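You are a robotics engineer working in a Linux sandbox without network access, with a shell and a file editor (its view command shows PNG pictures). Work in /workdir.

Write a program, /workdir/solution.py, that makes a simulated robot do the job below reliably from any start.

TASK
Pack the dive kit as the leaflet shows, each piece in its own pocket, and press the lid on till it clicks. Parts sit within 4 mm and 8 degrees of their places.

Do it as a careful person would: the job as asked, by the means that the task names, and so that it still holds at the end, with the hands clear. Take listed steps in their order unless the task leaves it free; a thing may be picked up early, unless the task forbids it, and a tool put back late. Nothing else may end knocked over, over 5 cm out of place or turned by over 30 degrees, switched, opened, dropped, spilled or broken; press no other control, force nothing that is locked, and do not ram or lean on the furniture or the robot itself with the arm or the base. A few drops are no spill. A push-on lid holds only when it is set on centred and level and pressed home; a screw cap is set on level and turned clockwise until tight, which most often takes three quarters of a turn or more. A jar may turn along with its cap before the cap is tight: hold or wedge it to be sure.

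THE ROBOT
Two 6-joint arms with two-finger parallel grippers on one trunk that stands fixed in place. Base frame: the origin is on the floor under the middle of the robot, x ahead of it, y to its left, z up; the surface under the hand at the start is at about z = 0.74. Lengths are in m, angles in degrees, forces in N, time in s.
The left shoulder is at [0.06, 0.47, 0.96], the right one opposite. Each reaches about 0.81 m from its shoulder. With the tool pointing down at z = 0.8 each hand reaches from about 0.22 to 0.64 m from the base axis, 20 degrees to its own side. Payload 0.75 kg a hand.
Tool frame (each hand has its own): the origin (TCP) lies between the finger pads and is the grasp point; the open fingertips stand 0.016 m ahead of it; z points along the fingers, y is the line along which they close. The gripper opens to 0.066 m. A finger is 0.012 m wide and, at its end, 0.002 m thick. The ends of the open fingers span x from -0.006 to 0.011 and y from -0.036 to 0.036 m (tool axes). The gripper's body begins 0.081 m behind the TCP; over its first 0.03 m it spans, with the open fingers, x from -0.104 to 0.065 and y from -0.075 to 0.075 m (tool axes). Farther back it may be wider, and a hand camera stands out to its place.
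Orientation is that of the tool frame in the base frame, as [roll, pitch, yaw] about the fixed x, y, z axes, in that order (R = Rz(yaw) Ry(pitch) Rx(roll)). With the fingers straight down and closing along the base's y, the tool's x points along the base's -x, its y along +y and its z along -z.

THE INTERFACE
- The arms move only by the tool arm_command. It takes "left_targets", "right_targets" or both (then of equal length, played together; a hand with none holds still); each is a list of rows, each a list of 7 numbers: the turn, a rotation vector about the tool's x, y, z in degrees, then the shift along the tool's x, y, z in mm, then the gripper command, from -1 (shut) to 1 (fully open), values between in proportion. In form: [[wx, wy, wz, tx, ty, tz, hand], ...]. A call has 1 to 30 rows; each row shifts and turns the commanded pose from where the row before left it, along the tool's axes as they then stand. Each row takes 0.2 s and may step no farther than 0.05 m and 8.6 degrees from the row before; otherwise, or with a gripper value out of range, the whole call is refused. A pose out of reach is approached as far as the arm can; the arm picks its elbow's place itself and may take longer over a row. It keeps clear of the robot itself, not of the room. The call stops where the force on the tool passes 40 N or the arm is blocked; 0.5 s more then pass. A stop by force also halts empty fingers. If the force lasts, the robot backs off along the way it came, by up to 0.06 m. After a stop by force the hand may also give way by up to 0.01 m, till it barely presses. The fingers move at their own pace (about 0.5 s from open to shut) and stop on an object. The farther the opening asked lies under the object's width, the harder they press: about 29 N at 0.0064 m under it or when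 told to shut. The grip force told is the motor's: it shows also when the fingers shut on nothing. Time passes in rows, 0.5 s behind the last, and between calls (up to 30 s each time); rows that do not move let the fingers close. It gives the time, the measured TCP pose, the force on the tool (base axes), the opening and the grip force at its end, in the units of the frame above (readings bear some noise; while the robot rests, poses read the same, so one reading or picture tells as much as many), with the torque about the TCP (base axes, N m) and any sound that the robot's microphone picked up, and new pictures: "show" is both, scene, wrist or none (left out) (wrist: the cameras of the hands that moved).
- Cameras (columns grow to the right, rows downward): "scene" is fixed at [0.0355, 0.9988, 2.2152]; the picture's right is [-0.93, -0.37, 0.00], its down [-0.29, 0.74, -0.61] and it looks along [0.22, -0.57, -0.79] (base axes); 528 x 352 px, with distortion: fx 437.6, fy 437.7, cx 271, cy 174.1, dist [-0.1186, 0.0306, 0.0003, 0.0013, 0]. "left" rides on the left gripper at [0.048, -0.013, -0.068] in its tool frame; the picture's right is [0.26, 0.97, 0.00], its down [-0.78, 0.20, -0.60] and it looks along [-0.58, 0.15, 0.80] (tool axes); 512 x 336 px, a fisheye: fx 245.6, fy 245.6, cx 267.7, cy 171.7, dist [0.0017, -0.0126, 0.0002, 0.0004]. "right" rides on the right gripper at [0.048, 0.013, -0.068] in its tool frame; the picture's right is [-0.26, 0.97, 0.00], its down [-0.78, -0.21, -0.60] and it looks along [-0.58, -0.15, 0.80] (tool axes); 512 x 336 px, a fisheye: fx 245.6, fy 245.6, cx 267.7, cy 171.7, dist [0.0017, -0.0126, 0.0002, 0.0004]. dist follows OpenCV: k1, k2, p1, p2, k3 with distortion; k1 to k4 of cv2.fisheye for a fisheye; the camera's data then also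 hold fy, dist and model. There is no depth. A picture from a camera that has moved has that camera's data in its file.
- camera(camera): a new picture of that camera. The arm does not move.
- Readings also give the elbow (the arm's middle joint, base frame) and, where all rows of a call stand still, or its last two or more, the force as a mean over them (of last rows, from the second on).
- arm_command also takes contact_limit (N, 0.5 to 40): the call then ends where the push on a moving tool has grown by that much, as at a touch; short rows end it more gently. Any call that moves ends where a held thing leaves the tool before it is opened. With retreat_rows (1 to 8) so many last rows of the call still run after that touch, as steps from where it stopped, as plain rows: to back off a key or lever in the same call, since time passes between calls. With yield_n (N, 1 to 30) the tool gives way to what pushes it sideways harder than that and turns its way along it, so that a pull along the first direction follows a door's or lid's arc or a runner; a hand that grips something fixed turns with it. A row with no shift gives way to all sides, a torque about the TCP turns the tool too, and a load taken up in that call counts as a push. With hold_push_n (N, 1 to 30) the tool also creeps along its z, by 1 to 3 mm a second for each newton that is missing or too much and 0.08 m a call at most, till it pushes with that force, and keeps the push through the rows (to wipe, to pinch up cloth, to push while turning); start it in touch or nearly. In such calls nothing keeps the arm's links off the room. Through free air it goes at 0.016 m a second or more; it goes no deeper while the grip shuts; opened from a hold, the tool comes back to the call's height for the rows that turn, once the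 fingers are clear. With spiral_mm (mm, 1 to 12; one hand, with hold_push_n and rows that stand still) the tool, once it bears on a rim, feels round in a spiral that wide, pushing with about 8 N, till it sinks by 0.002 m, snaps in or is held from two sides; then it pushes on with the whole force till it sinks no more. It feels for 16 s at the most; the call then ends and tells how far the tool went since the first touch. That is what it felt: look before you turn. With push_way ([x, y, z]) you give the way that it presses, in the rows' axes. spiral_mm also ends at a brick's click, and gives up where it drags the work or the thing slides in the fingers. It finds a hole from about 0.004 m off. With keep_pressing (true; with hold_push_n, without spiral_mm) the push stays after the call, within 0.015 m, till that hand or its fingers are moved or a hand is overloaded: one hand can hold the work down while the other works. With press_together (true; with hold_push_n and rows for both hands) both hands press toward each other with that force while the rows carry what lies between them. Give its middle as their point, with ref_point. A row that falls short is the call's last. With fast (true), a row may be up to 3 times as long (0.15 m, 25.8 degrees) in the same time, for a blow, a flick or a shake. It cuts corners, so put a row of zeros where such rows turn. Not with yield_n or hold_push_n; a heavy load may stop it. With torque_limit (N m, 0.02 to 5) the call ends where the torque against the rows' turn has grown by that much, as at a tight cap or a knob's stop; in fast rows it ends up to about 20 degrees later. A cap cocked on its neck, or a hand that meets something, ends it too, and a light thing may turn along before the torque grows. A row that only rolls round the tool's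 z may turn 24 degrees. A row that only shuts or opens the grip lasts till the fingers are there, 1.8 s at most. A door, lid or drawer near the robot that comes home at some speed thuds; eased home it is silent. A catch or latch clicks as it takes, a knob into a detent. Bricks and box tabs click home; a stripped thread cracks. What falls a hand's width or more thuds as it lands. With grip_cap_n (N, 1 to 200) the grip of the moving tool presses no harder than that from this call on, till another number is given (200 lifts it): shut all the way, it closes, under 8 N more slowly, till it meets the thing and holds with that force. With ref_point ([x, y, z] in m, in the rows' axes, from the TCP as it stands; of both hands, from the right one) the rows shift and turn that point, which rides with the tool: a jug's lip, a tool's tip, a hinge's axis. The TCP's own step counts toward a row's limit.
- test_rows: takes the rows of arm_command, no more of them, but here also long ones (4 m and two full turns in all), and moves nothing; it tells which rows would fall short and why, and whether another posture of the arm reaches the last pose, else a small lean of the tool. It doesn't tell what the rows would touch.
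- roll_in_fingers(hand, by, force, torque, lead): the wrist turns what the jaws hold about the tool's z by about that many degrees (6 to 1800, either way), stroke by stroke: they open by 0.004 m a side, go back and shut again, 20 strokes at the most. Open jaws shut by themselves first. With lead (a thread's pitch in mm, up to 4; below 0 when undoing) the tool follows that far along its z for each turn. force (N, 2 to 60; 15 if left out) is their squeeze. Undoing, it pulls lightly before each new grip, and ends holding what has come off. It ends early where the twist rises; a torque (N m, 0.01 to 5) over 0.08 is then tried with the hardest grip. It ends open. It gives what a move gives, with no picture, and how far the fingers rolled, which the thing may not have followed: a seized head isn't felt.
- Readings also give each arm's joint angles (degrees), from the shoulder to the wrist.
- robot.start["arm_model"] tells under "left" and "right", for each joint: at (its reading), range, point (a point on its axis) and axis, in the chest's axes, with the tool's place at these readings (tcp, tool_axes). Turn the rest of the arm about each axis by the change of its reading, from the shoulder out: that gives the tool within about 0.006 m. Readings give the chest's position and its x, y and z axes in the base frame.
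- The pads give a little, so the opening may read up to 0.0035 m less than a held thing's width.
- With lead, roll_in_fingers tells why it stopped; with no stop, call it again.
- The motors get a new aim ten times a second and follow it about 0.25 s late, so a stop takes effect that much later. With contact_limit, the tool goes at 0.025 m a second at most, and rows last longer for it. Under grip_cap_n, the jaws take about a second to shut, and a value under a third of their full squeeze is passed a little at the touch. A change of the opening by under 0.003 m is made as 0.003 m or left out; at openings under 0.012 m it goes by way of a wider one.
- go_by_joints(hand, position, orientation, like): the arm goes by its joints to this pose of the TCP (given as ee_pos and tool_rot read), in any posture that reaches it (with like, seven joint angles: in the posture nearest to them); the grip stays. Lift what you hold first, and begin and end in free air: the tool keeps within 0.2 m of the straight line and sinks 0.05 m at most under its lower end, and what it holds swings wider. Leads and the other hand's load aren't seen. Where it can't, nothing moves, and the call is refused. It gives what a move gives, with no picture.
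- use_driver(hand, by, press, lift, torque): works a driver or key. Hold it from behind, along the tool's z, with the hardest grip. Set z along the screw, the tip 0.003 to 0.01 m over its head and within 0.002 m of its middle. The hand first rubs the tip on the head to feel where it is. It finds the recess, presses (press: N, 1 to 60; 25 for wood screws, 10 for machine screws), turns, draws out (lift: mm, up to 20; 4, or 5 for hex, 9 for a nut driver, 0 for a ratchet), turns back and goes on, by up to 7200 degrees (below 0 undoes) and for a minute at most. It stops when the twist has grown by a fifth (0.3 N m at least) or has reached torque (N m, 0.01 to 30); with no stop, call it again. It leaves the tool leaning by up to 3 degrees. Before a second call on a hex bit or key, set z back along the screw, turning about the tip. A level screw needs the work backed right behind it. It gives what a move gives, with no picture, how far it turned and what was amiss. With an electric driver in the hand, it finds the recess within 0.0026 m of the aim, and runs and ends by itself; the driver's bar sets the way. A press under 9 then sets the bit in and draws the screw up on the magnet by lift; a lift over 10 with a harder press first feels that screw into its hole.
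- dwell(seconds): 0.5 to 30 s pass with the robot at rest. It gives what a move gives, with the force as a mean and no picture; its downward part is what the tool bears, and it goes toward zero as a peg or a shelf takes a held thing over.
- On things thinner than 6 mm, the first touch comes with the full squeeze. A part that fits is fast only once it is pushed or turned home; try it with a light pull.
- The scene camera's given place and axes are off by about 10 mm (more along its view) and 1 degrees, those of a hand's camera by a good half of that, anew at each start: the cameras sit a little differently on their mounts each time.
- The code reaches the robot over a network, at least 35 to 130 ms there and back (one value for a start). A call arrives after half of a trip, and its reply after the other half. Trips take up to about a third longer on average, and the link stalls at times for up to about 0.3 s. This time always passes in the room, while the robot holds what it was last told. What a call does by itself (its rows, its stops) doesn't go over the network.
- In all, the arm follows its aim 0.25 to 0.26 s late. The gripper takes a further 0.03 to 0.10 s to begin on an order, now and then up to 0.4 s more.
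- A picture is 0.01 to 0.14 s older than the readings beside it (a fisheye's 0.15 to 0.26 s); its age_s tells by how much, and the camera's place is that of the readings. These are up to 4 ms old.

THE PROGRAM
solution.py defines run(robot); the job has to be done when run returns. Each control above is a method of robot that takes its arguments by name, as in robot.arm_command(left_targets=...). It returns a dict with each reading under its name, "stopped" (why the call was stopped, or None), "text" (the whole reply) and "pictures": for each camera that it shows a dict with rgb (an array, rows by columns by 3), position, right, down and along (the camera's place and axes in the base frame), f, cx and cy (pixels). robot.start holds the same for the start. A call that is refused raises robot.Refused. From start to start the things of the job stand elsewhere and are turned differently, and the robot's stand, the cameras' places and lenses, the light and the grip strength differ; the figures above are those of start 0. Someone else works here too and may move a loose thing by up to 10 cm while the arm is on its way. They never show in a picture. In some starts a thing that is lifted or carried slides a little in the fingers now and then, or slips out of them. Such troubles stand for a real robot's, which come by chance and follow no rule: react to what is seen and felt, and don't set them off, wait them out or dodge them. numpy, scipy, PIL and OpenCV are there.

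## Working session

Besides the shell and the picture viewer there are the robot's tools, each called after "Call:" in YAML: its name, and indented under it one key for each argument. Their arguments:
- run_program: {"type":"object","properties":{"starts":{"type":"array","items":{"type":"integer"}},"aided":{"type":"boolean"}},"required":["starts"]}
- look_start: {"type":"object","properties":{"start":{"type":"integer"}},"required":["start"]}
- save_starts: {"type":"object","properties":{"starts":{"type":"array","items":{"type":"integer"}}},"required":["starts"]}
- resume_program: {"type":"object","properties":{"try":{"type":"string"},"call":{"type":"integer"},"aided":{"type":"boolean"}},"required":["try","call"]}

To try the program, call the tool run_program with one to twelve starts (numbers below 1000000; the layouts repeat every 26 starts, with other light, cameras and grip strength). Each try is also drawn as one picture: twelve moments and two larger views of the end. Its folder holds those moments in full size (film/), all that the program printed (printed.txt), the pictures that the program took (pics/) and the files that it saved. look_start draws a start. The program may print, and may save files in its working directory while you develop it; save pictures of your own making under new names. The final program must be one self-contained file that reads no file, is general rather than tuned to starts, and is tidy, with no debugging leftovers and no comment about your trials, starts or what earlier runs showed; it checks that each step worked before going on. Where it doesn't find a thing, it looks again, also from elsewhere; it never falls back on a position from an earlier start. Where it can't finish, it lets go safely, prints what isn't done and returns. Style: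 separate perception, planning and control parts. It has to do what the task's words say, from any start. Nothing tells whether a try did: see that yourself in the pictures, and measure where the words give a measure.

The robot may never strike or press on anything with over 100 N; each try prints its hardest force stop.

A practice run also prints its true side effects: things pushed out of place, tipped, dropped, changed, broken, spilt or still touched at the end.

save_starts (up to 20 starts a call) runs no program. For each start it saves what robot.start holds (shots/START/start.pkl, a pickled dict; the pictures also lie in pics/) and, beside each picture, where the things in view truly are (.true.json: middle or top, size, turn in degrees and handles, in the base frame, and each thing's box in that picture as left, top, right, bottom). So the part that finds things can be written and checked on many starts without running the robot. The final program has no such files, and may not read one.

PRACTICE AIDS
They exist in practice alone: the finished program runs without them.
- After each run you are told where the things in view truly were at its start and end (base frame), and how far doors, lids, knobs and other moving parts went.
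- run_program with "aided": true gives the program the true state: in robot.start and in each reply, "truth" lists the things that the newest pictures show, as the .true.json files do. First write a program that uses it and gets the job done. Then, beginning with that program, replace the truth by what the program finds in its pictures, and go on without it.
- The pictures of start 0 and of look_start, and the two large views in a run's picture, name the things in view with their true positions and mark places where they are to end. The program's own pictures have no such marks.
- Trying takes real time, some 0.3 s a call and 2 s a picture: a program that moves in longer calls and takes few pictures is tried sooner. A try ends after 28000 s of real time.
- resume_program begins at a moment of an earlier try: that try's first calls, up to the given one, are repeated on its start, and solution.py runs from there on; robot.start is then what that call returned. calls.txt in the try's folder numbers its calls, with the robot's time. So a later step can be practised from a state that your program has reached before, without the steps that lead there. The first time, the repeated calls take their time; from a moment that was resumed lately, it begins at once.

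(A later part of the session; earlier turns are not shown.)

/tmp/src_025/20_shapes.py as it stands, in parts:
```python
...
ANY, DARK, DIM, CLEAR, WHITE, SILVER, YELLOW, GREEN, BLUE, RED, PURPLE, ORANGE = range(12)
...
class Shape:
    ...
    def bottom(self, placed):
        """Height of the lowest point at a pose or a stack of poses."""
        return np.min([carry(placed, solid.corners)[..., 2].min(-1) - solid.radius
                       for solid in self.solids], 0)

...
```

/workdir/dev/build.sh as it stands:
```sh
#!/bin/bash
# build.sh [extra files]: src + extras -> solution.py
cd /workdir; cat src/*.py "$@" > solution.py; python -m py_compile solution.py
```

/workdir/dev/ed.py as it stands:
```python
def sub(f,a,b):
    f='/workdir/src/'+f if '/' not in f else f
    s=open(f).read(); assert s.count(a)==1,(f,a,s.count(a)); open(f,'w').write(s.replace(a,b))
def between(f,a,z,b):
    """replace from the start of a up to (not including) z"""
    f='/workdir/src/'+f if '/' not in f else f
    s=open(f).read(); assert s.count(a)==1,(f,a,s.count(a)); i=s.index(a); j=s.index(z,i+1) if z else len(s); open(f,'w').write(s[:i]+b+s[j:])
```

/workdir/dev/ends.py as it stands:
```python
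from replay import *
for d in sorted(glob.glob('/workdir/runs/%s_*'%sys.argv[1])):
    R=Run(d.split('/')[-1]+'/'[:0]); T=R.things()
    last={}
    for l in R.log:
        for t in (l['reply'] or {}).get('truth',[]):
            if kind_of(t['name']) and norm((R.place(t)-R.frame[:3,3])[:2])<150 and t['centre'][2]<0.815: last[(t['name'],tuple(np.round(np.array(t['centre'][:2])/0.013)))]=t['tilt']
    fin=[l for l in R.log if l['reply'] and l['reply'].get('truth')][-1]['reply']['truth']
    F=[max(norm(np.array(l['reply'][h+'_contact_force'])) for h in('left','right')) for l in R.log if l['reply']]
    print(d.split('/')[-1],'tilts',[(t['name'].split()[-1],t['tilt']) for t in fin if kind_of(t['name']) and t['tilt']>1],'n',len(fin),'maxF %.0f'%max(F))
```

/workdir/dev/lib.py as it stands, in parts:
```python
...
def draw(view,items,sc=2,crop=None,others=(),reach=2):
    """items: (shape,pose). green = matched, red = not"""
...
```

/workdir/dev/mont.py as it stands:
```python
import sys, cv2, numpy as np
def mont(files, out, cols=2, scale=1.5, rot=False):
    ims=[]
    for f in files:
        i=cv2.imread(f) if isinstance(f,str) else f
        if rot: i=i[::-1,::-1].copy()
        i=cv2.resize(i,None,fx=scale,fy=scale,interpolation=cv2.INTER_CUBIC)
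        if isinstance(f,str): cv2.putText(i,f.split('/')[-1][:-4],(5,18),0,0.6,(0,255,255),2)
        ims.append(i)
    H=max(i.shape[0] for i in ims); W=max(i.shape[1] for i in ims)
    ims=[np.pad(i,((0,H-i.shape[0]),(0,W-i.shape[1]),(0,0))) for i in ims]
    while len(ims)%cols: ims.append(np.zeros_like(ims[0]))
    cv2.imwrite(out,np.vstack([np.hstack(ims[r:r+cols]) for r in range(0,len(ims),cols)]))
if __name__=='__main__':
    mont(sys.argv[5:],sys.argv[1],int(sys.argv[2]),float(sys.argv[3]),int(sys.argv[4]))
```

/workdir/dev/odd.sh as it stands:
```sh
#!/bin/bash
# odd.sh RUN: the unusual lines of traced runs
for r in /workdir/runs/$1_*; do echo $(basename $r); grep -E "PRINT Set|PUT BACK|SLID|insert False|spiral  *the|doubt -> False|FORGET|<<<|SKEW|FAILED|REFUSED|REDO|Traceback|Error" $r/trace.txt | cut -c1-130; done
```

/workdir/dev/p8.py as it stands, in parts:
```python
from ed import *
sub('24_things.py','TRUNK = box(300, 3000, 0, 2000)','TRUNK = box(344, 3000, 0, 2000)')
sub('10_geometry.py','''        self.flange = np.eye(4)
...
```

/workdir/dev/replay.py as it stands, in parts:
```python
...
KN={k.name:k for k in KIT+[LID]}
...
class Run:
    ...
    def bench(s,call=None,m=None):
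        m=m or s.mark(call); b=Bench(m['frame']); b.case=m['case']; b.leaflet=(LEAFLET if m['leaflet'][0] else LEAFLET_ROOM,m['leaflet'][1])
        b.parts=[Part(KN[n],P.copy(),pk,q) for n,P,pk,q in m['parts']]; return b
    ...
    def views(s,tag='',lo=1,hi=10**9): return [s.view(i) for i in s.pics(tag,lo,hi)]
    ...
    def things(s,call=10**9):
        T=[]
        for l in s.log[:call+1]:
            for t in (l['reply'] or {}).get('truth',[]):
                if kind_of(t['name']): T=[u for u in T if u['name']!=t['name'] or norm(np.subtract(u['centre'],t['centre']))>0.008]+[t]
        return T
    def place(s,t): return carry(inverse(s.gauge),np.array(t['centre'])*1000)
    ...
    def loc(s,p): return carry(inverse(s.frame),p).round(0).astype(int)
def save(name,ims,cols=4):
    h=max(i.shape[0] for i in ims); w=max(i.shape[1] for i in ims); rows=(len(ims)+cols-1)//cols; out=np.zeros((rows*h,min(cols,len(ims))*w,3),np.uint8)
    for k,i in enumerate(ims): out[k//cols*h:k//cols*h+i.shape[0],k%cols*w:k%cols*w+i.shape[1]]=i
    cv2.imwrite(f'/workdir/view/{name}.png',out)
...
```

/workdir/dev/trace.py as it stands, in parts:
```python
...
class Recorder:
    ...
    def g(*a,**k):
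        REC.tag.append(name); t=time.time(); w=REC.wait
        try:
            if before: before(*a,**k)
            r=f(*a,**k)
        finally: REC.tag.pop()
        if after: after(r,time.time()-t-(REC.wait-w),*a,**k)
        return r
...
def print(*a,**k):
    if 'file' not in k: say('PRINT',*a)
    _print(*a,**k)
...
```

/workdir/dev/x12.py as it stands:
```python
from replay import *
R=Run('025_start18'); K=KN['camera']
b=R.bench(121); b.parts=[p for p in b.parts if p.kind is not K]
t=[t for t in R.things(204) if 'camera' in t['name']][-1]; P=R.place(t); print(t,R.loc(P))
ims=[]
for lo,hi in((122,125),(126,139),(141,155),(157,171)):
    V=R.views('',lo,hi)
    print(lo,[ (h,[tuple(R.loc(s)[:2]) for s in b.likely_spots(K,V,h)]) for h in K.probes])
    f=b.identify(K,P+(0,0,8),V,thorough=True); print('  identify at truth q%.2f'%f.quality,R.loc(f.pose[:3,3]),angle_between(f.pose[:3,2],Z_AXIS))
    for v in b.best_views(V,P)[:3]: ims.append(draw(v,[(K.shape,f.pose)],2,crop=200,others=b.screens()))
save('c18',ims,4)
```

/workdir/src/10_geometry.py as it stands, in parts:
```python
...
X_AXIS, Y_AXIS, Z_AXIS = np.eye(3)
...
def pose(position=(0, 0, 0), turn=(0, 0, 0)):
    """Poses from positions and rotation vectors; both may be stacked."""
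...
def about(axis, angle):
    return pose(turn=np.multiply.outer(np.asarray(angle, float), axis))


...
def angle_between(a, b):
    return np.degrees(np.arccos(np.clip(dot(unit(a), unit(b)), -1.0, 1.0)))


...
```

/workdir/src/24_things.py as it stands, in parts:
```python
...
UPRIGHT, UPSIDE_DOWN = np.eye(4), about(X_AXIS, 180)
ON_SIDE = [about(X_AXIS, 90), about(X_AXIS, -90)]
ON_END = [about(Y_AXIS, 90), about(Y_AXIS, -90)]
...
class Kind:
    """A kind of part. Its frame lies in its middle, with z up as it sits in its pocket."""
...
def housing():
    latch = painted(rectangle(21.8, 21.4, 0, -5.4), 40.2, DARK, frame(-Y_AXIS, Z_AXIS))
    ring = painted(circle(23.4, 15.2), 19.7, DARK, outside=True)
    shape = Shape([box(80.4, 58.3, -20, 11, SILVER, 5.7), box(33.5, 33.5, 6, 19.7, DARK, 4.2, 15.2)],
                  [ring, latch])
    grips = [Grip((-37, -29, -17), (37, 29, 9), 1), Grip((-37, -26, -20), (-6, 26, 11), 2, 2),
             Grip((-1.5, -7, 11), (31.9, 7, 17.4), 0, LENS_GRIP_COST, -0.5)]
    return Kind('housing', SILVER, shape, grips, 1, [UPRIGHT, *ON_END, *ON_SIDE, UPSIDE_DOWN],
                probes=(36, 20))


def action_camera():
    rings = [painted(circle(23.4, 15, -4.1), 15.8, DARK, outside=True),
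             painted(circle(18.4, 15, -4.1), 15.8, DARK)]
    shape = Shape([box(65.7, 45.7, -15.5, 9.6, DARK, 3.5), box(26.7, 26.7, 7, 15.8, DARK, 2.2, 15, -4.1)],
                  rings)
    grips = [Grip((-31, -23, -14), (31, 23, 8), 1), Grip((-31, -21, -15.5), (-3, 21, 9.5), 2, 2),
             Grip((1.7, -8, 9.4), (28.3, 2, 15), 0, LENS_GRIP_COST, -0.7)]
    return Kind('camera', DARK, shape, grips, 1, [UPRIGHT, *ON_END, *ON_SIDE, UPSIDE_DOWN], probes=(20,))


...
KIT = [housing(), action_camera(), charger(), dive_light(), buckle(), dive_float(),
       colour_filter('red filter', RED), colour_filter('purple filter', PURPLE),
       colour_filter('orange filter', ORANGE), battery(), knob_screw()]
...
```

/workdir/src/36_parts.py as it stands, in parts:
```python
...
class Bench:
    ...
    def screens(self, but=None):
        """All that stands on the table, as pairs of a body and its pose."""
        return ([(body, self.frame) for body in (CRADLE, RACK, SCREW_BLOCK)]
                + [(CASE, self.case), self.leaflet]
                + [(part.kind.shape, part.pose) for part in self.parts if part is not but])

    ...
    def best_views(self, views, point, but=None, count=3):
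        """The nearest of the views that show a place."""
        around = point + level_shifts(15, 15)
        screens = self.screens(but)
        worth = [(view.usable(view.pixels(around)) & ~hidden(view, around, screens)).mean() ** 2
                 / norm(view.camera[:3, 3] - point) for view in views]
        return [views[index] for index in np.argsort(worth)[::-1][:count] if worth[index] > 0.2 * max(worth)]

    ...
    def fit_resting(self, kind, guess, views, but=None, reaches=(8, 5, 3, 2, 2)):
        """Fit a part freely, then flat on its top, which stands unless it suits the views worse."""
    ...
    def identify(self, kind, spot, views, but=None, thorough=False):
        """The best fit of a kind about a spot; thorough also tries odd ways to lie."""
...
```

View /workdir/view/c18.png

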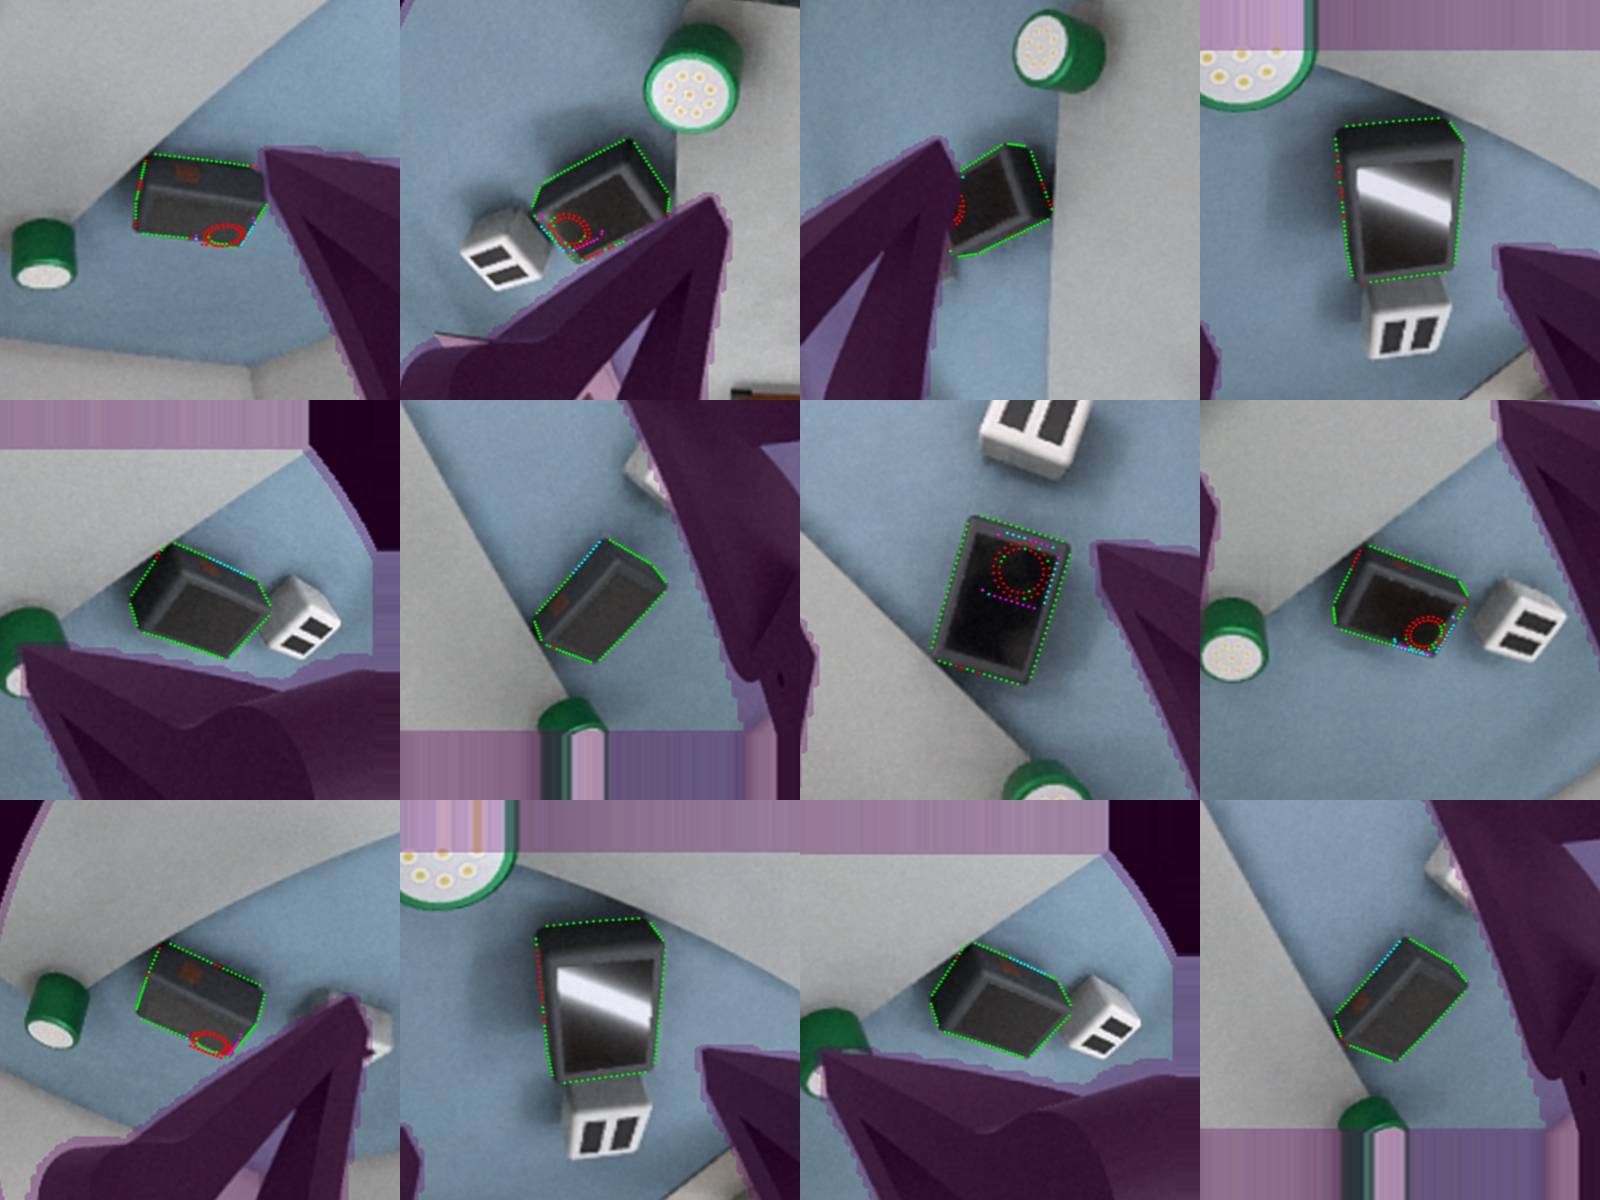

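```bash
cd /workdir/dev; cat > x13.py <<'EOF'
from lib import *
for k in KIT[:2]:
    print(k.name,[(a,round(k.shape.bottom(about(Y_AXIS,a)@UPSIDE_DOWN),1)) for a in range(-16,17,2)])
EOF
python x13.py
```

```text
housing [(-16, np.float64(-20.3)), (-14, np.float64(-19.2)), (-12, np.float64(-18.8)), (-10, np.float64(-19.0)), (-8, np.float64(-19.2)), (-6, np.float64(-19.3)), (-4, np.float64(-19.5)), (-2, np.float64(-19.6)), (0, np.float64(-19.7)), (2, np.float64(-20.7)), (4, np.float64(-21.6)), (6, np.float64(-22.5)), (8, np.float64(-23.4)), (10, np.float64(-24.3)), (12, np.float64(-25.1)), (14, np.float64(-26.0)), (16, np.float64(-26.7))]
camera [(-16, np.float64(-17.5)), (-14, np.float64(-16.5)), (-12, np.float64(-15.6)), (-10, np.float64(-14.9)), (-8, np.float64(-15.1)), (-6, np.float64(-15.3)), (-4, np.float64(-15.5)), (-2, np.float64(-15.7)), (0, np.float64(-15.8)), (2, np.float64(-16.7)), (4, np.float64(-17.6)), (6, np.float64(-18.5)), (8, np.float64(-19.3)), (10, np.float64(-20.1)), (12, np.float64(-20.9)), (14, np.float64(-21.7)), (16, np.float64(-22.5))]
```

```bash
cd /workdir/dev; cat > p10.py <<'EOF'
from ed import *
sub('24_things.py','''    return Kind('housing', SILVER, shape, grips, 1, [UPRIGHT, *ON_END, *ON_SIDE, UPSIDE_DOWN],
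                probes=(36, 20))''','''    rests = [UPRIGHT, *ON_END, *ON_SIDE, UPSIDE_DOWN, about(Y_AXIS, -13) @ UPSIDE_DOWN]
    return Kind('housing', SILVER, shape, grips, 1, rests, probes=(36, 20))''')
sub('24_things.py','''    return Kind('camera', DARK, shape, grips, 1, [UPRIGHT, *ON_END, *ON_SIDE, UPSIDE_DOWN], probes=(20,))''','''    rests = [UPRIGHT, *ON_END, *ON_SIDE, about(Y_AXIS, -10) @ UPSIDE_DOWN]
    return Kind('camera', DARK, shape, grips, 1, rests, probes=(20,))''')
EOF
python p10.py; python x12.py | grep identify; cd ..; dev/build.sh dev/trace.py
```

```text
  identify at truth q0.84 [375 187 -33] 170.0049562370873
  identify at truth q0.83 [374 187 -33] 169.9982162247975
  identify at truth q0.84 [374 187 -33] 169.9734910046788
  identify at truth q0.83 [374 187 -33] 169.94215972235975
```

Call:
run_program:
  starts: [1,3,5,7,13,15]
  aided: true

```text
start 1: the program ran to its end; ended at 1878 s after 789 calls; force stops 0; side effects: none; picture: runs/028_start1/film.png
truly, at the start (base frame, m): silver housing middle [0.701, -0.397, 0.764], turned 42.0 degrees; kit camera middle [0.496, -0.542, 0.755], turned -170.0 degrees; twin charger middle [0.587, -0.387, 0.762], turned -49.0 degrees; yellow float middle [0.352, -0.225, 0.762], turned 159.0 degrees; green dive light middle [0.684, -0.247, 0.755], turned -178.0 degrees; blue buckle middle [0.417, -0.528, 0.753], turned 102.0 degrees; blue buckle middle [0.353, -0.352, 0.761], turned 132.0 degrees; red filter middle [0.5, -0.21, 0.774], turned 0.0 degrees; purple filter middle [0.5, -0.24, 0.774], turned 0.0 degrees; orange filter middle [0.5, -0.18, 0.774], turned 0.0 degrees; white battery middle [0.65, -0.48, 0.757], turned 166.0 degrees; white battery middle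 [0.5, -0.315, 0.769], turned 0.0 degrees; white battery middle [0.5, -0.345, 0.769], turned 0.0 degrees; black knob screw middle [0.471, -0.407, 0.761], turned 17.0 degrees; black knob screw middle [0.576, -0.29, 0.761], turned 71.0 degrees; clear case lid middle [0.476, 0.349, 0.779], turned 35.0 degrees
truly, at the end (base frame, m): silver housing middle [0.561, 0.118, 0.786], turned -90.0 degrees; kit camera middle [0.561, 0.033, 0.789], turned -90.0 degrees; twin charger middle [0.56, -0.034, 0.788], turned -90.0 degrees; yellow float middle [0.444, 0.097, 0.787], turned -90.0 degrees; green dive light middle [0.496, -0.057, 0.787], turned 136.0 degrees; blue buckle middle [0.444, -0.061, 0.79], turned -90.0 degrees; blue buckle middle [0.445, 0.0, 0.79], turned -90.0 degrees; red filter middle [0.495, 0.145, 0.782], turned 0.0 degrees; purple filter middle [0.496, 0.116, 0.782], turned 0.0 degrees; orange filter middle [0.496, 0.089, 0.782], turned 0.0 degrees; white battery middle [0.496, -0.004, 0.786], turned -180.0 degrees; white battery middle [0.496, 0.053, 0.786], turned -180.0 degrees; white battery middle [0.495, 0.023, 0.786], turned -180.0 degrees; black knob screw middle [0.54, -0.087, 0.784], turned 150.0 degrees; black knob screw middle [0.578, -0.089, 0.784], turned 147.0 degrees; clear case lid middle [0.51, 0.03, 0.812], turned 90.0 degrees
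The kit is packed and the lid has clicked home.

start 3: the program ran to its end; ended at 1603 s after 768 calls; force stops 0; side effects: none; picture: runs/028_start3/film.png
truly, at the start (base frame, m): silver housing middle [0.665, -0.134, 0.766], turned -93.0 degrees; kit camera middle [0.722, -0.331, 0.755], turned 179.0 degrees; twin charger middle [0.68, -0.468, 0.758], turned -165.0 degrees; yellow float middle [0.339, -0.224, 0.762], turned 55.0 degrees; green dive light middle [0.436, -0.513, 0.755], turned 66.0 degrees; blue buckle middle [0.566, -0.543, 0.753], turned 47.0 degrees; blue buckle middle [0.319, -0.431, 0.76], turned 40.0 degrees; red filter middle [0.5, -0.21, 0.774], turned 0.0 degrees; purple filter middle [0.5, -0.24, 0.774], turned 0.0 degrees; orange filter middle [0.5, -0.18, 0.774], turned 0.0 degrees; white battery middle [0.617, -0.316, 0.765], turned 114.0 degrees; white battery middle [0.449, -0.324, 0.765], turned -48.0 degrees; white battery middle [0.5, -0.345, 0.769], turned 0.0 degrees; black knob screw middle [0.422, -0.167, 0.761], turned -165.0 degrees; black knob screw middle [0.603, -0.425, 0.761], turned 83.0 degrees; clear case lid middle [0.5, 0.308, 0.779], turned 0.0 degrees
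truly, at the end (base frame, m): silver housing middle [0.559, 0.119, 0.786], turned -90.0 degrees; kit camera middle [0.56, 0.035, 0.789], turned -91.0 degrees; twin charger middle [0.56, -0.034, 0.788], turned -90.0 degrees; yellow float middle [0.444, 0.099, 0.787], turned -90.0 degrees; green dive light middle [0.497, -0.058, 0.787], turned -18.0 degrees; blue buckle middle [0.444, -0.06, 0.79], turned -90.0 degrees; blue buckle middle [0.445, 0.001, 0.79], turned -90.0 degrees; red filter middle [0.495, 0.146, 0.782], turned 0.0 degrees; purple filter middle [0.497, 0.116, 0.782], turned -180.0 degrees; orange filter middle [0.496, 0.089, 0.782], turned -180.0 degrees; white battery middle [0.496, 0.023, 0.786], turned -180.0 degrees; white battery middle [0.496, 0.052, 0.786], turned 1.0 degrees; white battery middle [0.495, -0.005, 0.786], turned 180.0 degrees; black knob screw middle [0.578, -0.088, 0.784], turned 179.0 degrees; black knob screw middle [0.541, -0.088, 0.783], turned 124.0 degrees; clear case lid middle [0.51, 0.03, 0.812], turned -90.0 degrees
The kit is packed and the lid has clicked home.

start 5: the program ran to its end; ended at 1628 s after 776 calls; force stops 0; side effects: none; picture: runs/028_start5/film.png
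truly, at the start (base frame, m): silver housing middle [0.699, -0.246, 0.768], turned -67.0 degrees; kit camera middle [0.446, -0.302, 0.763], turned 174.0 degrees; twin charger middle [0.711, -0.519, 0.754], turned 77.0 degrees; yellow float middle [0.434, -0.167, 0.762], turned -179.0 degrees; green dive light middle [0.641, -0.398, 0.763], turned -96.0 degrees; blue buckle middle [0.415, -0.088, 0.761], turned -116.0 degrees; blue buckle middle [0.383, -0.45, 0.761], turned -145.0 degrees; red filter middle [0.55, -0.21, 0.774], turned 0.0 degrees; purple filter middle [0.55, -0.24, 0.774], turned 0.0 degrees; orange filter middle [0.55, -0.18, 0.774], turned 0.0 degrees; white battery middle [0.53, -0.522, 0.757], turned 89.0 degrees; white battery middle [0.55, -0.315, 0.769], turned 0.0 degrees; white battery middle [0.575, -0.397, 0.765], turned -47.0 degrees; black knob screw middle [0.695, -0.354, 0.753], turned 90.0 degrees; black knob screw middle [0.383, -0.334, 0.753], turned -88.0 degrees; clear case lid middle [0.629, 0.337, 0.779], turned -172.0 degrees
truly, at the end (base frame, m): silver housing middle [0.61, 0.12, 0.786], turned -90.0 degrees; kit camera middle [0.611, 0.035, 0.789], turned -89.0 degrees; twin charger middle [0.61, -0.033, 0.788], turned 90.0 degrees; yellow float middle [0.495, 0.099, 0.787], turned -90.0 degrees; green dive light middle [0.546, -0.057, 0.787], turned -7.0 degrees; blue buckle middle [0.495, 0.001, 0.79], turned -90.0 degrees; blue buckle middle [0.495, -0.059, 0.79], turned 90.0 degrees; red filter middle [0.547, 0.145, 0.782], turned -180.0 degrees; purple filter middle [0.547, 0.117, 0.782], turned -180.0 degrees; orange filter middle [0.547, 0.09, 0.782], turned -180.0 degrees; white battery middle [0.547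, -0.003, 0.786], turned -180.0 degrees; white battery middle [0.547, 0.052, 0.786], turned 0.0 degrees; white battery middle [0.547, 0.025, 0.786], turned 0.0 degrees; black knob screw middle [0.628, -0.088, 0.783], turned 100.0 degrees; black knob screw middle [0.59, -0.088, 0.783], turned -133.0 degrees; clear case lid middle [0.56, 0.031, 0.812], turned 90.0 degrees
The kit is packed and the lid has clicked home.

start 7: the program ran to its end; ended at 1805 s after 849 calls; force stops 0; side effects: none; picture: runs/028_start7/film.png
truly, at the start (base frame, m): silver housing middle [0.61, -0.19, 0.768], turned -85.0 degrees; kit camera middle [0.376, -0.296, 0.763], turned 32.0 degrees; twin charger middle [0.61, -0.448, 0.762], turned 32.0 degrees; yellow float middle [0.339, -0.133, 0.762], turned 123.0 degrees; green dive light middle [0.701, -0.255, 0.755], turned 102.0 degrees; blue buckle middle [0.366, -0.51, 0.753], turned -49.0 degrees; blue buckle middle [0.539, -0.504, 0.753], turned -7.0 degrees; red filter middle [0.5, -0.21, 0.774], turned 0.0 degrees; purple filter middle [0.5, -0.24, 0.774], turned 0.0 degrees; orange filter middle [0.5, -0.18, 0.774], turned 0.0 degrees; white battery middle [0.462, -0.503, 0.757], turned 35.0 degrees; white battery middle [0.5, -0.315, 0.769], turned 0.0 degrees; white battery middle [0.5, -0.345, 0.769], turned 0.0 degrees; black knob screw middle [0.616, -0.371, 0.761], turned 121.0 degrees; black knob screw middle [0.753, -0.365, 0.762], turned 101.0 degrees; clear case lid middle [0.5, 0.308, 0.779], turned 0.0 degrees
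truly, at the end (base frame, m): silver housing middle [0.56, 0.116, 0.786], turned -90.0 degrees; kit camera middle [0.56, 0.034, 0.789], turned -90.0 degrees; twin charger middle [0.559, -0.034, 0.788], turned 90.0 degrees; yellow float middle [0.444, 0.098, 0.787], turned 90.0 degrees; green dive light middle [0.495, -0.058, 0.787], turned 52.0 degrees; blue buckle middle [0.443, -0.061, 0.79], turned 90.0 degrees; blue buckle middle [0.443, 0.0, 0.79], turned -89.0 degrees; red filter middle [0.496, 0.144, 0.782], turned 0.0 degrees; purple filter middle [0.496, 0.116, 0.782], turned -180.0 degrees; orange filter middle [0.495, 0.088, 0.782], turned 0.0 degrees; white battery middle [0.496, -0.005, 0.786], turned 180.0 degrees; white battery middle [0.496, 0.051, 0.786], turned 180.0 degrees; white battery middle [0.496, 0.024, 0.786], turned 0.0 degrees; black knob screw middle [0.577, -0.089, 0.783], turned -132.0 degrees; black knob screw middle [0.539, -0.089, 0.783], turned -23.0 degrees; clear case lid middle [0.51, 0.029, 0.812], turned 90.0 degrees
The kit is packed and the lid has clicked home.

start 13: the program ran to its end; ended at 1210 s after 588 calls; force stops 0; side effects: none; picture: runs/028_start13/film.png
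truly, at the start (base frame, m): silver housing middle [0.575, -0.257, 0.768], turned -82.0 degrees; kit camera middle [0.635, -0.443, 0.76], turned -36.0 degrees; twin charger middle [0.481, -0.526, 0.759], turned 100.0 degrees; yellow float middle [0.319, -0.207, 0.762], turned -8.0 degrees; green dive light middle [0.327, -0.571, 0.755], turned -113.0 degrees; blue buckle middle [0.288, -0.358, 0.761], turned -105.0 degrees; blue buckle middle [0.719, -0.338, 0.753], turned -145.0 degrees; red filter middle [0.45, -0.26, 0.774], turned 0.0 degrees; purple filter middle [0.45, -0.29, 0.774], turned 0.0 degrees; orange filter middle [0.45, -0.23, 0.774], turned 0.0 degrees; white battery middle [0.567, -0.542, 0.756], turned -72.0 degrees; white battery middle [0.398, -0.359, 0.765], turned -31.0 degrees; white battery middle [0.43, -0.44, 0.765], turned 100.0 degrees; black knob screw middle [0.339, -0.439, 0.761], turned 2.0 degrees; black knob screw middle [0.316, -0.268, 0.761], turned -61.0 degrees; clear case lid middle [0.45, 0.258, 0.779], turned 0.0 degrees
truly, at the end (base frame, m): silver housing middle [0.508, 0.066, 0.786], turned -90.0 degrees; kit camera middle [0.508, -0.016, 0.789], turned -90.0 degrees; twin charger middle [0.51, -0.085, 0.788], turned -90.0 degrees; yellow float middle [0.393, 0.047, 0.787], turned -90.0 degrees; green dive light middle [0.446, -0.108, 0.787], turned 12.0 degrees; blue buckle middle [0.394, -0.05, 0.79], turned 90.0 degrees; blue buckle middle [0.393, -0.111, 0.79], turned -90.0 degrees; red filter middle [0.445, 0.095, 0.782], turned 0.0 degrees; purple filter middle [0.445, 0.066, 0.782], turned 0.0 degrees; orange filter middle [0.446, 0.039, 0.782], turned 0.0 degrees; white battery middle [0.445, -0.054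, 0.786], turned -180.0 degrees; white battery middle [0.445, 0.001, 0.786], turned 0.0 degrees; white battery middle [0.446, -0.027, 0.786], turned 0.0 degrees; black knob screw middle [0.489, -0.138, 0.783], turned 29.0 degrees; black knob screw middle [0.527, -0.139, 0.783], turned -150.0 degrees; clear case lid middle [0.46, -0.021, 0.812], turned 90.0 degrees
The kit is packed and the lid has clicked home.

start 15: the program ran to its end; ended at 1964 s after 947 calls; force stops 0; side effects: none; picture: runs/028_start15/film.png
truly, at the start (base frame, m): silver housing middle [0.66, -0.176, 0.768], turned -22.0 degrees; kit camera middle [0.632, -0.523, 0.755], turned -57.0 degrees; twin charger middle [0.645, -0.394, 0.762], turned -170.0 degrees; yellow float middle [0.433, -0.183, 0.762], turned 177.0 degrees; green dive light middle [0.747, -0.423, 0.755], turned -24.0 degrees; blue buckle middle [0.378, -0.072, 0.761], turned 59.0 degrees; blue buckle middle [0.407, -0.38, 0.761], turned 22.0 degrees; red filter middle [0.55, -0.21, 0.774], turned 0.0 degrees; purple filter middle [0.55, -0.24, 0.774], turned 0.0 degrees; orange filter middle [0.55, -0.18, 0.774], turned 0.0 degrees; white battery middle [0.55, -0.495, 0.757], turned -106.0 degrees; white battery middle [0.55, -0.315, 0.769], turned 0.0 degrees; white battery middle [0.55, -0.345, 0.769], turned 0.0 degrees; black knob screw middle [0.398, -0.134, 0.761], turned -35.0 degrees; black knob screw middle [0.704, -0.314, 0.761], turned -42.0 degrees; clear case lid middle [0.526, 0.35, 0.779], turned 89.0 degrees
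truly, at the end (base frame, m): silver housing middle [0.61, 0.118, 0.786], turned -90.0 degrees; kit camera middle [0.609, 0.034, 0.789], turned -90.0 degrees; twin charger middle [0.61, -0.035, 0.788], turned -90.0 degrees; yellow float middle [0.493, 0.099, 0.787], turned -90.0 degrees; green dive light middle [0.545, -0.059, 0.787], turned -31.0 degrees; blue buckle middle [0.493, 0.001, 0.79], turned 90.0 degrees; blue buckle middle [0.493, -0.06, 0.79], turned -90.0 degrees; red filter middle [0.545, 0.145, 0.782], turned -179.0 degrees; purple filter middle [0.545, 0.117, 0.782], turned -180.0 degrees; orange filter middle [0.546, 0.088, 0.782], turned -180.0 degrees; white battery middle [0.546, -0.004, 0.786], turned 1.0 degrees; white battery middle [0.545, 0.053, 0.786], turned -1.0 degrees; white battery middle [0.545, 0.024, 0.786], turned 0.0 degrees; black knob screw middle [0.627, -0.089, 0.783], turned 165.0 degrees; black knob screw middle [0.59, -0.089, 0.783], turned 144.0 degrees; clear case lid middle [0.56, 0.03, 0.812], turned 90.0 degrees
Setback: stopped in row 5 (right hand): the held thing left the tool; the commanded pose is now the measured one
The kit is packed and the lid has clicked home.
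```

```bash
cd /workdir/dev; python ends.py 028; ./odd.sh 028; grep -h "  lean" ../runs/028_*/trace.txt | cut -c1-100; cp -r ../src /tmp/src_028
```

```text
028_start1 tilts [('screw', 4), ('screw', 4)] n 16 maxF 26
028_start13 tilts [] n 16 maxF 24
028_start15 tilts [] n 16 maxF 28
028_start3 tilts [] n 16 maxF 28
028_start5 tilts [] n 16 maxF 30
028_start7 tilts [] n 16 maxF 31
028_start1
  46   seat screw 3 q0.11 shown0.63 off [ 1.1 -1.1  1.9] err[  3.1 200.9  23.9] yaw0.0 tilt2/90 <<<
  46   seat screw 3 q0.07 shown0.64 off [0.6 1.7 2.2] err[-35.4 203.7  24.2] yaw0.0 tilt2/90 <<<
  46    found light 0.59 [277 177 -33] err[ 3.  -0.3 -0.1] yaw0.0 tilt0/0 <<<
  46    found buckle 0.84 [560 -91 -35] err[ 2.  -2.4  0.1] yaw-0.7 tilt0/0 <<<
  46    found camera 0.90 [574 -12 -32] err[ 2.2 -2.2  0.8] yaw0.4 tilt0/0 <<<
  46    found battery 0.91 [347 -10 -19] err[ 0.5 -1.5  0.5] yaw1.2 tilt6/0 <<<
  46    found battery 0.86 [511 143 -31] err[ 3.3 -1.3  0.1] yaw-0.2 tilt0/0 <<<
  60    found housing 0.58 [429 193 -22] err[ 2.3 -1.7  1.6] yaw-0.3 tilt6/6 <<<
  62   seen False 0.58 8s [429 193 -22] err[-71.7  56.3   5.6] yaw10.7 tilt6/0 <<<
  62 FORGET housing [429 193 -22] err[-71.7  56.3   5.6] yaw10.7 tilt6/0 <<<
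  93    found housing 0.63 [487 268 -27] err[ 2.8 -1.6  0.7] yaw0.2 tilt0/0 <<<
  98   confirm True err[ 3.1 -0.8  0.8] yaw0.6 tilt2/0 <<<
 149   seen True 0.92 0s [574 -11 -32] err[ 2.7 -1.7  1.4] yaw0.6 tilt0/0 <<<
 151   confirm True err[ 2.3 -1.7  1.8] yaw0.5 tilt0/0 <<<
 306   seen True 0.84 0s [560 -90 -34] err[ 2.6 -2.1  1.2] yaw-0.3 tilt0/0 <<<
 308   confirm True err[ 2.1 -2.4  1.3] yaw-0.1 tilt0/0 <<<
 614   seen True 0.91 0s [511 142 -29] err[ 1.7 -1.3  2.2] yaw-0.2 tilt2/0 <<<
028_start13
  47   seat screw 3 q0.07 shown0.65 off [-0.4 -0.2 -0.3] err[211.6 129.8  21.7] yaw0.0 tilt0/90 <<<
  47   seat screw 3 q0.06 shown0.66 off [0.8 1.9 3.9] err[174.8 131.9  25.9] yaw0.0 tilt2/90 <<<
  47    found battery 0.71 [523 107 -32] err[ 0.5 -0.7  0.3] yaw0.0 tilt0/90 <<<
028_start15
  45   seat screw 3 q0.12 shown0.58 off [ 0.3 -1.3  0.5] err[230.3  44.7  22.5] yaw0.0 tilt1/90 <<<
  45   seat screw 3 q0.10 shown0.55 off [ 1.2 -0.2  4.3] err[193.2  45.8  26.3] yaw0.0 tilt1/90 <<<
  45    found light 0.83 [456 188 -32] err[ 0.7 -2.7  1. ] yaw0.0 tilt0/0 <<<
  45    found purple filter 0.87 [274 -10 -11] err[ 0.5 -4.3  2.6] yaw0.3 tilt1/0 <<<
  45    found camera 0.95 [556  72 -32] err[ 0.5 -3.2  1.4] yaw-0.5 tilt0/0 <<<
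  45    found battery 0.97 [528  -9 -30] err[ 1.1 -2.9  1.1] yaw-0.1 tilt0/0 <<<
  96   seen True 0.88 0s [556  72 -31] err[-0.2 -3.1  1.6] yaw-0.1 tilt0/0 <<<
  98   confirm True err[-0.7 -3.3  1.8] yaw-0.2 tilt1/0 <<<
 171 PRINT Setback: stopped in row 5 (right hand): the held thing left the tool; the commanded pose is now the measured one
 173 FORGET charger [304  68 -30] err[-12.4  70.3  -4. ] yaw-6.5 tilt5/0 <<<
 384     hand q0.91 shown0.56 SLID w-1.1 [0.5 0.1 7.9 0.  0.4 0.2] err[-0.7  0.3  1.5] yaw-0.4 tilt1/1
 673   seen True 0.93 0s [528  -9 -30] err[ 0.7 -2.8  1.2] yaw-0.4 tilt0/0 <<<
 675   confirm True err[-0.2 -3.5  1. ] yaw-0.2 tilt1/0 <<<
 688     hand q0.22 shown0.52  w-1.1 [ 0.2  0.1  0.  -0.1 -0.1  0.2] err[-0.  -0.3  3.8] yaw-1.4 tilt1/4 <<<
 784     spiral the right tool went since the first touch: [-0.0034, -0.0011, -0.012] | stopped in row 2 (right hand): it sank and
 791   seat screw 1 q0.52 shown0.48 off [ 0.1 -0.1 -0. ] err[ 0.1 -0.1 -0. ] yaw0.0 tilt0/11 <<<
 794   seat screw 3 q0.56 shown0.58 off [-0.8 -1.7  0.7] err[-0.8 -1.6  0.7] yaw0.0 tilt3/11 <<<
 794   doubt -> True 0s err[-0.8 -1.6  0.7] yaw0.0 tilt3/11 <<<
 805   seat screw 3 q0.59 shown0.55 off [-0.8 -1.4  1.5] err[-1.1 -0.9  1. ] yaw0.0 tilt2/11 <<<
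 805   doubt -> True 0s err[-1.1 -0.9  1. ] yaw0.0 tilt2/11 <<<
 805   lean 2.2 REDO err[-1.1 -0.9  1. ] yaw0.0 tilt2/11 <<<
 805   lean 2.2 REDO err[-1.1 -0.9  1. ] yaw0.0 tilt2/11 <<<
 817     hand q0.45 shown0.78  w-1.1 [-1.1  0.5 -0.1 -0.1 -0.3  0.1] err[-1.1  0.1  0. ] yaw0.0 tilt71/60 <<<
 881   seat camera 3 q0.57 shown0.72 off [1.9 0.5 1.8] err[ 2.  -0.3  1.6] yaw-0.9 tilt7/0 <<<
 881   doubt -> False 2s err[ 2.  -0.3  1.6] yaw-0.9 tilt7/0 <<<
028_start3
  46   seat screw 3 q0.14 shown0.62 off [ 0.4 -2.9 -0.2] err[156.4  76.1  21.8] yaw0.0 tilt3/90 <<<
  46   seat screw 3 q0.05 shown0.80 off [-0.  -0.1  0.3] err[118.   78.9  22.3] yaw0.0 tilt0/90 <<<
 271   seat buckle 1 q0.88 shown0.68 off [-0.7  0.1  3.1] err[-1.7 -0.9  3.1] yaw-0.1 tilt2/0 <<<
 544     spiral the right tool went since the first touch: [-0.0011, -0.0019, -0.0181] | stopped in row 2 (right hand): it sank an
028_start5
  46   seat screw 3 q0.10 shown0.54 off [-1.1  2.1 -1.9] err[-68.  268.1  28.1] yaw0.0 tilt3/91 <<<
  46   seat screw 3 q0.04 shown0.67 off [0.  1.4 2.2] err[-105.   267.4   32.2] yaw0.0 tilt2/91 <<<
  62     hand q0.74 shown0.85 SLID w-0.1 [ 3.  -0.3  1.2  0.4  0.4 -0.2] err[-0.9 -0.2  1.6] yaw0.2 tilt1/2
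 264     hand q0.91 shown0.65 SLID w-0.8 [ 0.   0.   2.6 -0.5  2.2  0.1] err[0.1 0.  1.3] yaw-0.1 tilt2/1
 554     hand q0.51 shown0.66 SLID w-1.1 [-0.7 -0.2 -1.4  0.2 -2.8 -0.1] err[-0.8 -0.5  2.2] yaw-0.0 tilt3/1
 711   seat camera 3 q0.61 shown0.72 off [1.2 1.2 2.2] err[0.7 0.8 2.9] yaw-0.3 tilt5/0 <<<
 711   doubt -> True 2s err[0.7 0.8 2.9] yaw-0.3 tilt5/0 <<<
028_start7
  46   seat screw 3 q0.13 shown0.53 off [-1.2 -0.  -2.9] err[-39.2 283.   19.1] yaw0.0 tilt1/90 <<<
  46   seat screw 3 q0.05 shown0.75 off [0.9 0.4 1.1] err[-75.1 283.4  23.1] yaw0.0 tilt1/90 <<<
 657   lean 2.1 REDO err[ 1.   0.3 -0.2] yaw0.0 tilt2/4
 657   lean 2.1 REDO err[ 1.   0.3 -0.2] yaw0.0 tilt2/4
 728   lean 2.0 REDO err[ 0.4  0.6 -0.1] yaw0.0 tilt2/4
 728   lean 2.0 REDO err[ 0.4  0.6 -0.1] yaw0.0 tilt2/4
 745   lean 1.7  err[ 0.2 -0.3  0.1] yaw0.0 tilt2/4
 748   lean 1.3  err[ 0.4 -0.1  0.6] yaw0.0 tilt1/4
 546   lean 0.6  err[ 0.1 -0.   1.1] yaw0.0 tilt0/0
 549   lean 0.8  err[-0.2 -0.2  1.3] yaw0.0 tilt0/0
 802   lean 0.8  err[-0.6 -0.   0.6] yaw0.0 tilt1/0
 805   lean 2.2 REDO err[-1.1 -0.9  1. ] yaw0.0 tilt2/11 <<<
 805   lean 2.2 REDO err[-1.1 -0.9  1. ] yaw0.0 tilt2/11 <<<
 885   lean 1.0  err[-0.6  0.8  0.5] yaw0.0 tilt1/0
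 888   lean 0.9  err[-0.4 -0.1 -0.8] yaw0.0 tilt1/1
 903   lean 0.9  err[0.2 0.5 1.2] yaw0.0 tilt1/0
 906   lean 0.7  err[-0.1 -0.4  0.3] yaw0.0 tilt0/1
 714   lean 0.3  err[ 0.2 -0.1 -0.1] yaw0.0 tilt0/1
 717   lean 0.6  err[-0.3 -0.2  1.6] yaw0.0 tilt0/0
 719   lean 0.4  err[0.4 0.3 0.8] yaw0.0 tilt0/0
 722   lean 0.4  err[0.2 0.5 0.9] yaw0.0 tilt0/0
 657   lean 2.1 REDO err[ 1.   0.3 -0.2] yaw0.0 tilt2/4
 657   lean 2.1 REDO err[ 1.   0.3 -0.2] yaw0.0 tilt2/4
 679   lean 0.8  err[0.2 0.5 0.6] yaw0.0 tilt1/0
 728   lean 2.0 REDO err[ 0.4  0.6 -0.1] yaw0.0 tilt2/4
 728   lean 2.0 REDO err[ 0.4  0.6 -0.1] yaw0.0 tilt2/4
 750   lean 0.6  err[0.2 0.2 0.8] yaw0.0 tilt1/0
 811   lean 1.1  err[-0.2 -0.2  1.2] yaw0.0 tilt1/0
 814   lean 0.8  err[ 0.1 -0.   0.9] yaw0.0 tilt1/0
```

```bash
cd /workdir/dev; sed -n 1,60p ../runs/028_start1/trace.txt | grep -v "seat screw" | cut -c1-150 | sed -n '4,48p'; cat > x14.py <<'EOF'
from replay import *
R=Run('028_start1'); K=KN['housing']
ims=[]
for lo,hi in((1,46),(47,60),(61,62),(63,93),(94,98)):
    b=R.bench(hi); b.parts=[p for p in b.parts if p.kind is not K]
    t=[t for t in R.things(hi) if 'housing' in t['name']][-1]; P=R.place(t)
    V=R.views('',lo,hi)
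    f=b.identify(K,P+(0,0,8),V,thorough=False); g=b.fit_resting(K,f.pose,b.best_views(V,P)); print(t['centre'],t['tilt'],'identify at truth q%.2f raw %.2f'%(f.quality,g.quality),R.loc(f.pose[:3,3]),angle_between(f.pose[:3,2],Z_AXIS))
    for v in b.best_views(V,P)[:3]: ims.append(draw(v,[(K.shape,f.pose)],2,crop=200,others=b.screens()))
save('c18',ims,4)
EOF
python x14.py
```

```text
  32 leaflet True [  2 238 -48] 6
  46 search 129s 30 views {'thorough': False} missing ['housing']
  46    found float 0.77 [ 255 -157  -26] err[ 1.  -0.5  0.3] yaw0.1 tilt0/0
  46    found light 0.59 [277 177 -33] err[ 3.  -0.3 -0.1] yaw0.0 tilt0/0 <<<
  46    found buckle 0.84 [560 -91 -35] err[ 2.  -2.4  0.1] yaw-0.7 tilt0/0 <<<
  46    found buckle 0.82 [ 383 -155  -27] err[ 1.6 -1.   0.1] yaw0.2 tilt0/0
  46    found red filter 0.81 [240 -10 -14] err[ 0.2 -0.2  0.1] yaw-1.0 tilt0/0
  46    found purple filter 0.90 [270  -9 -14] err[ 1.3 -0.5  0. ] yaw0.1 tilt0/0
  46    found orange filter 0.91 [210 -10 -14] err[ 0.1 -0.3  0.2] yaw-1.1 tilt0/0
  46    found lid 0.93 [-320  -34   -9] err[-0.5  0.6  0. ] yaw-0.3 tilt0/0
  46    found camera 0.90 [574 -12 -32] err[ 2.2 -2.2  0.8] yaw0.4 tilt0/0 <<<
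  46    found charger 0.81 [418  79 -25] err[ 2.3 -1.3  0.7] yaw-0.6 tilt0/0
  46    found screw 0.81 [438 -37 -27] err[ 2.1 -1.4 -0.3] yaw0.0 tilt90/90
  46    found screw 0.80 [321  69 -27] err[ 2.6 -0.7 -0.4] yaw0.0 tilt90/90
  46    found battery 0.91 [347 -10 -19] err[ 0.5 -1.5  0.5] yaw1.2 tilt6/0 <<<
  46    found battery 0.86 [511 143 -31] err[ 3.3 -1.3  0.1] yaw-0.2 tilt0/0 <<<
  46    found battery 0.76 [376  -8 -19] err[ 2.1 -0.9  0.1] yaw1.0 tilt0/0
  46 search 81s 30 views {'thorough': True} missing ['housing']
  46 == housing
  60 search 13s 12 views {'thorough': False} missing []
  60    found housing 0.58 [429 193 -22] err[ 2.3 -1.7  1.6] yaw-0.3 tilt6/6 <<<
  62   seen False 0.58 8s [429 193 -22] err[-71.7  56.3   5.6] yaw10.7 tilt6/0 <<<
  62 FORGET housing [429 193 -22] err[-71.7  56.3   5.6] yaw10.7 tilt6/0 <<<
  62 search 7s 2 views {} missing ['housing']
  65 search 8s 3 views {} missing ['housing']
  65 search 69s 3 views {'thorough': True} missing ['housing']
  79 search 12s 12 views {'thorough': False} missing ['housing']
  79 search 45s 12 views {'thorough': True} missing ['housing']
  93 search 13s 12 views {'thorough': False} missing []
  93    found housing 0.63 [487 268 -27] err[ 2.8 -1.6  0.7] yaw0.2 tilt0/0 <<<
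  95   seen True 0.69 1s [487 267 -27] err[ 2.  -1.7  0.8] yaw0.2 tilt0/0
  95   pick right w58 tilt50 margin4 tip [-24.   0.  -1.] 
  98   confirm True err[ 3.1 -0.8  0.8] yaw0.6 tilt2/0 <<<
 107   to [ 180 -146  -20] tilt0/50
 110     hand q0.66 shown0.81  w-0.3 [ 0.5 -0.1 -1.4  0.5 -0.7  0.7] err[-1.1  0.2  0.9] yaw-0.5 tilt2/2
 115     lower left 0.7 [ 0.1 -0.2 -0.7 -0.  -0.3 -0.1]
 120   seen True 0.76 1s [ 180 -145  -20] err[ 0.  -0.6  0. ] yaw0.3 tilt0/0
 120   pick left w58 tilt35 margin12 tip [0. 0. 2.] 
 123   confirm True err[-0.3 -0.1  0.5] yaw0.3 tilt0/0
 130   to [-88  50   7] tilt0/35
 132     hand q0.74 shown0.90  w-0.7 [-0.4  0.   0.2  0.1 -0.8  0.3] err[0.  0.3 1.5] yaw-0.4 tilt1/1
 143     lower left -0.3 [ 0.3 -0.5  0.3  0.2 -0.3 -0.1]
 143     insert True (0, 0, 0)
 146   seat housing 1 q0.90 shown0.69 off [1.1 0.8 1.3] err[0.1 0.8 1.3] yaw-0.2 tilt1/0
 146   done cpu 196s clock 587 real 744
[0.701, -0.397, 0.764] 6 identify at truth q0.50 raw 0.62 [428 195 -25] 6.500755674392335
[0.701, -0.397, 0.764] 6 identify at truth q0.59 raw 0.64 [428 193 -23] 5.642715804831754
[0.775, -0.455, 0.76] 0 identify at truth q0.36 raw 0.46 [496 276 -20] 2.3508937389058384
[0.775, -0.455, 0.76] 0 identify at truth q0.69 raw 0.69 [487 267 -27] 0.19063501969007302
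[0.775, -0.455, 0.76] 0 identify at truth q0.67 raw 0.66 [486 267 -27] 0.5627023678076073
```

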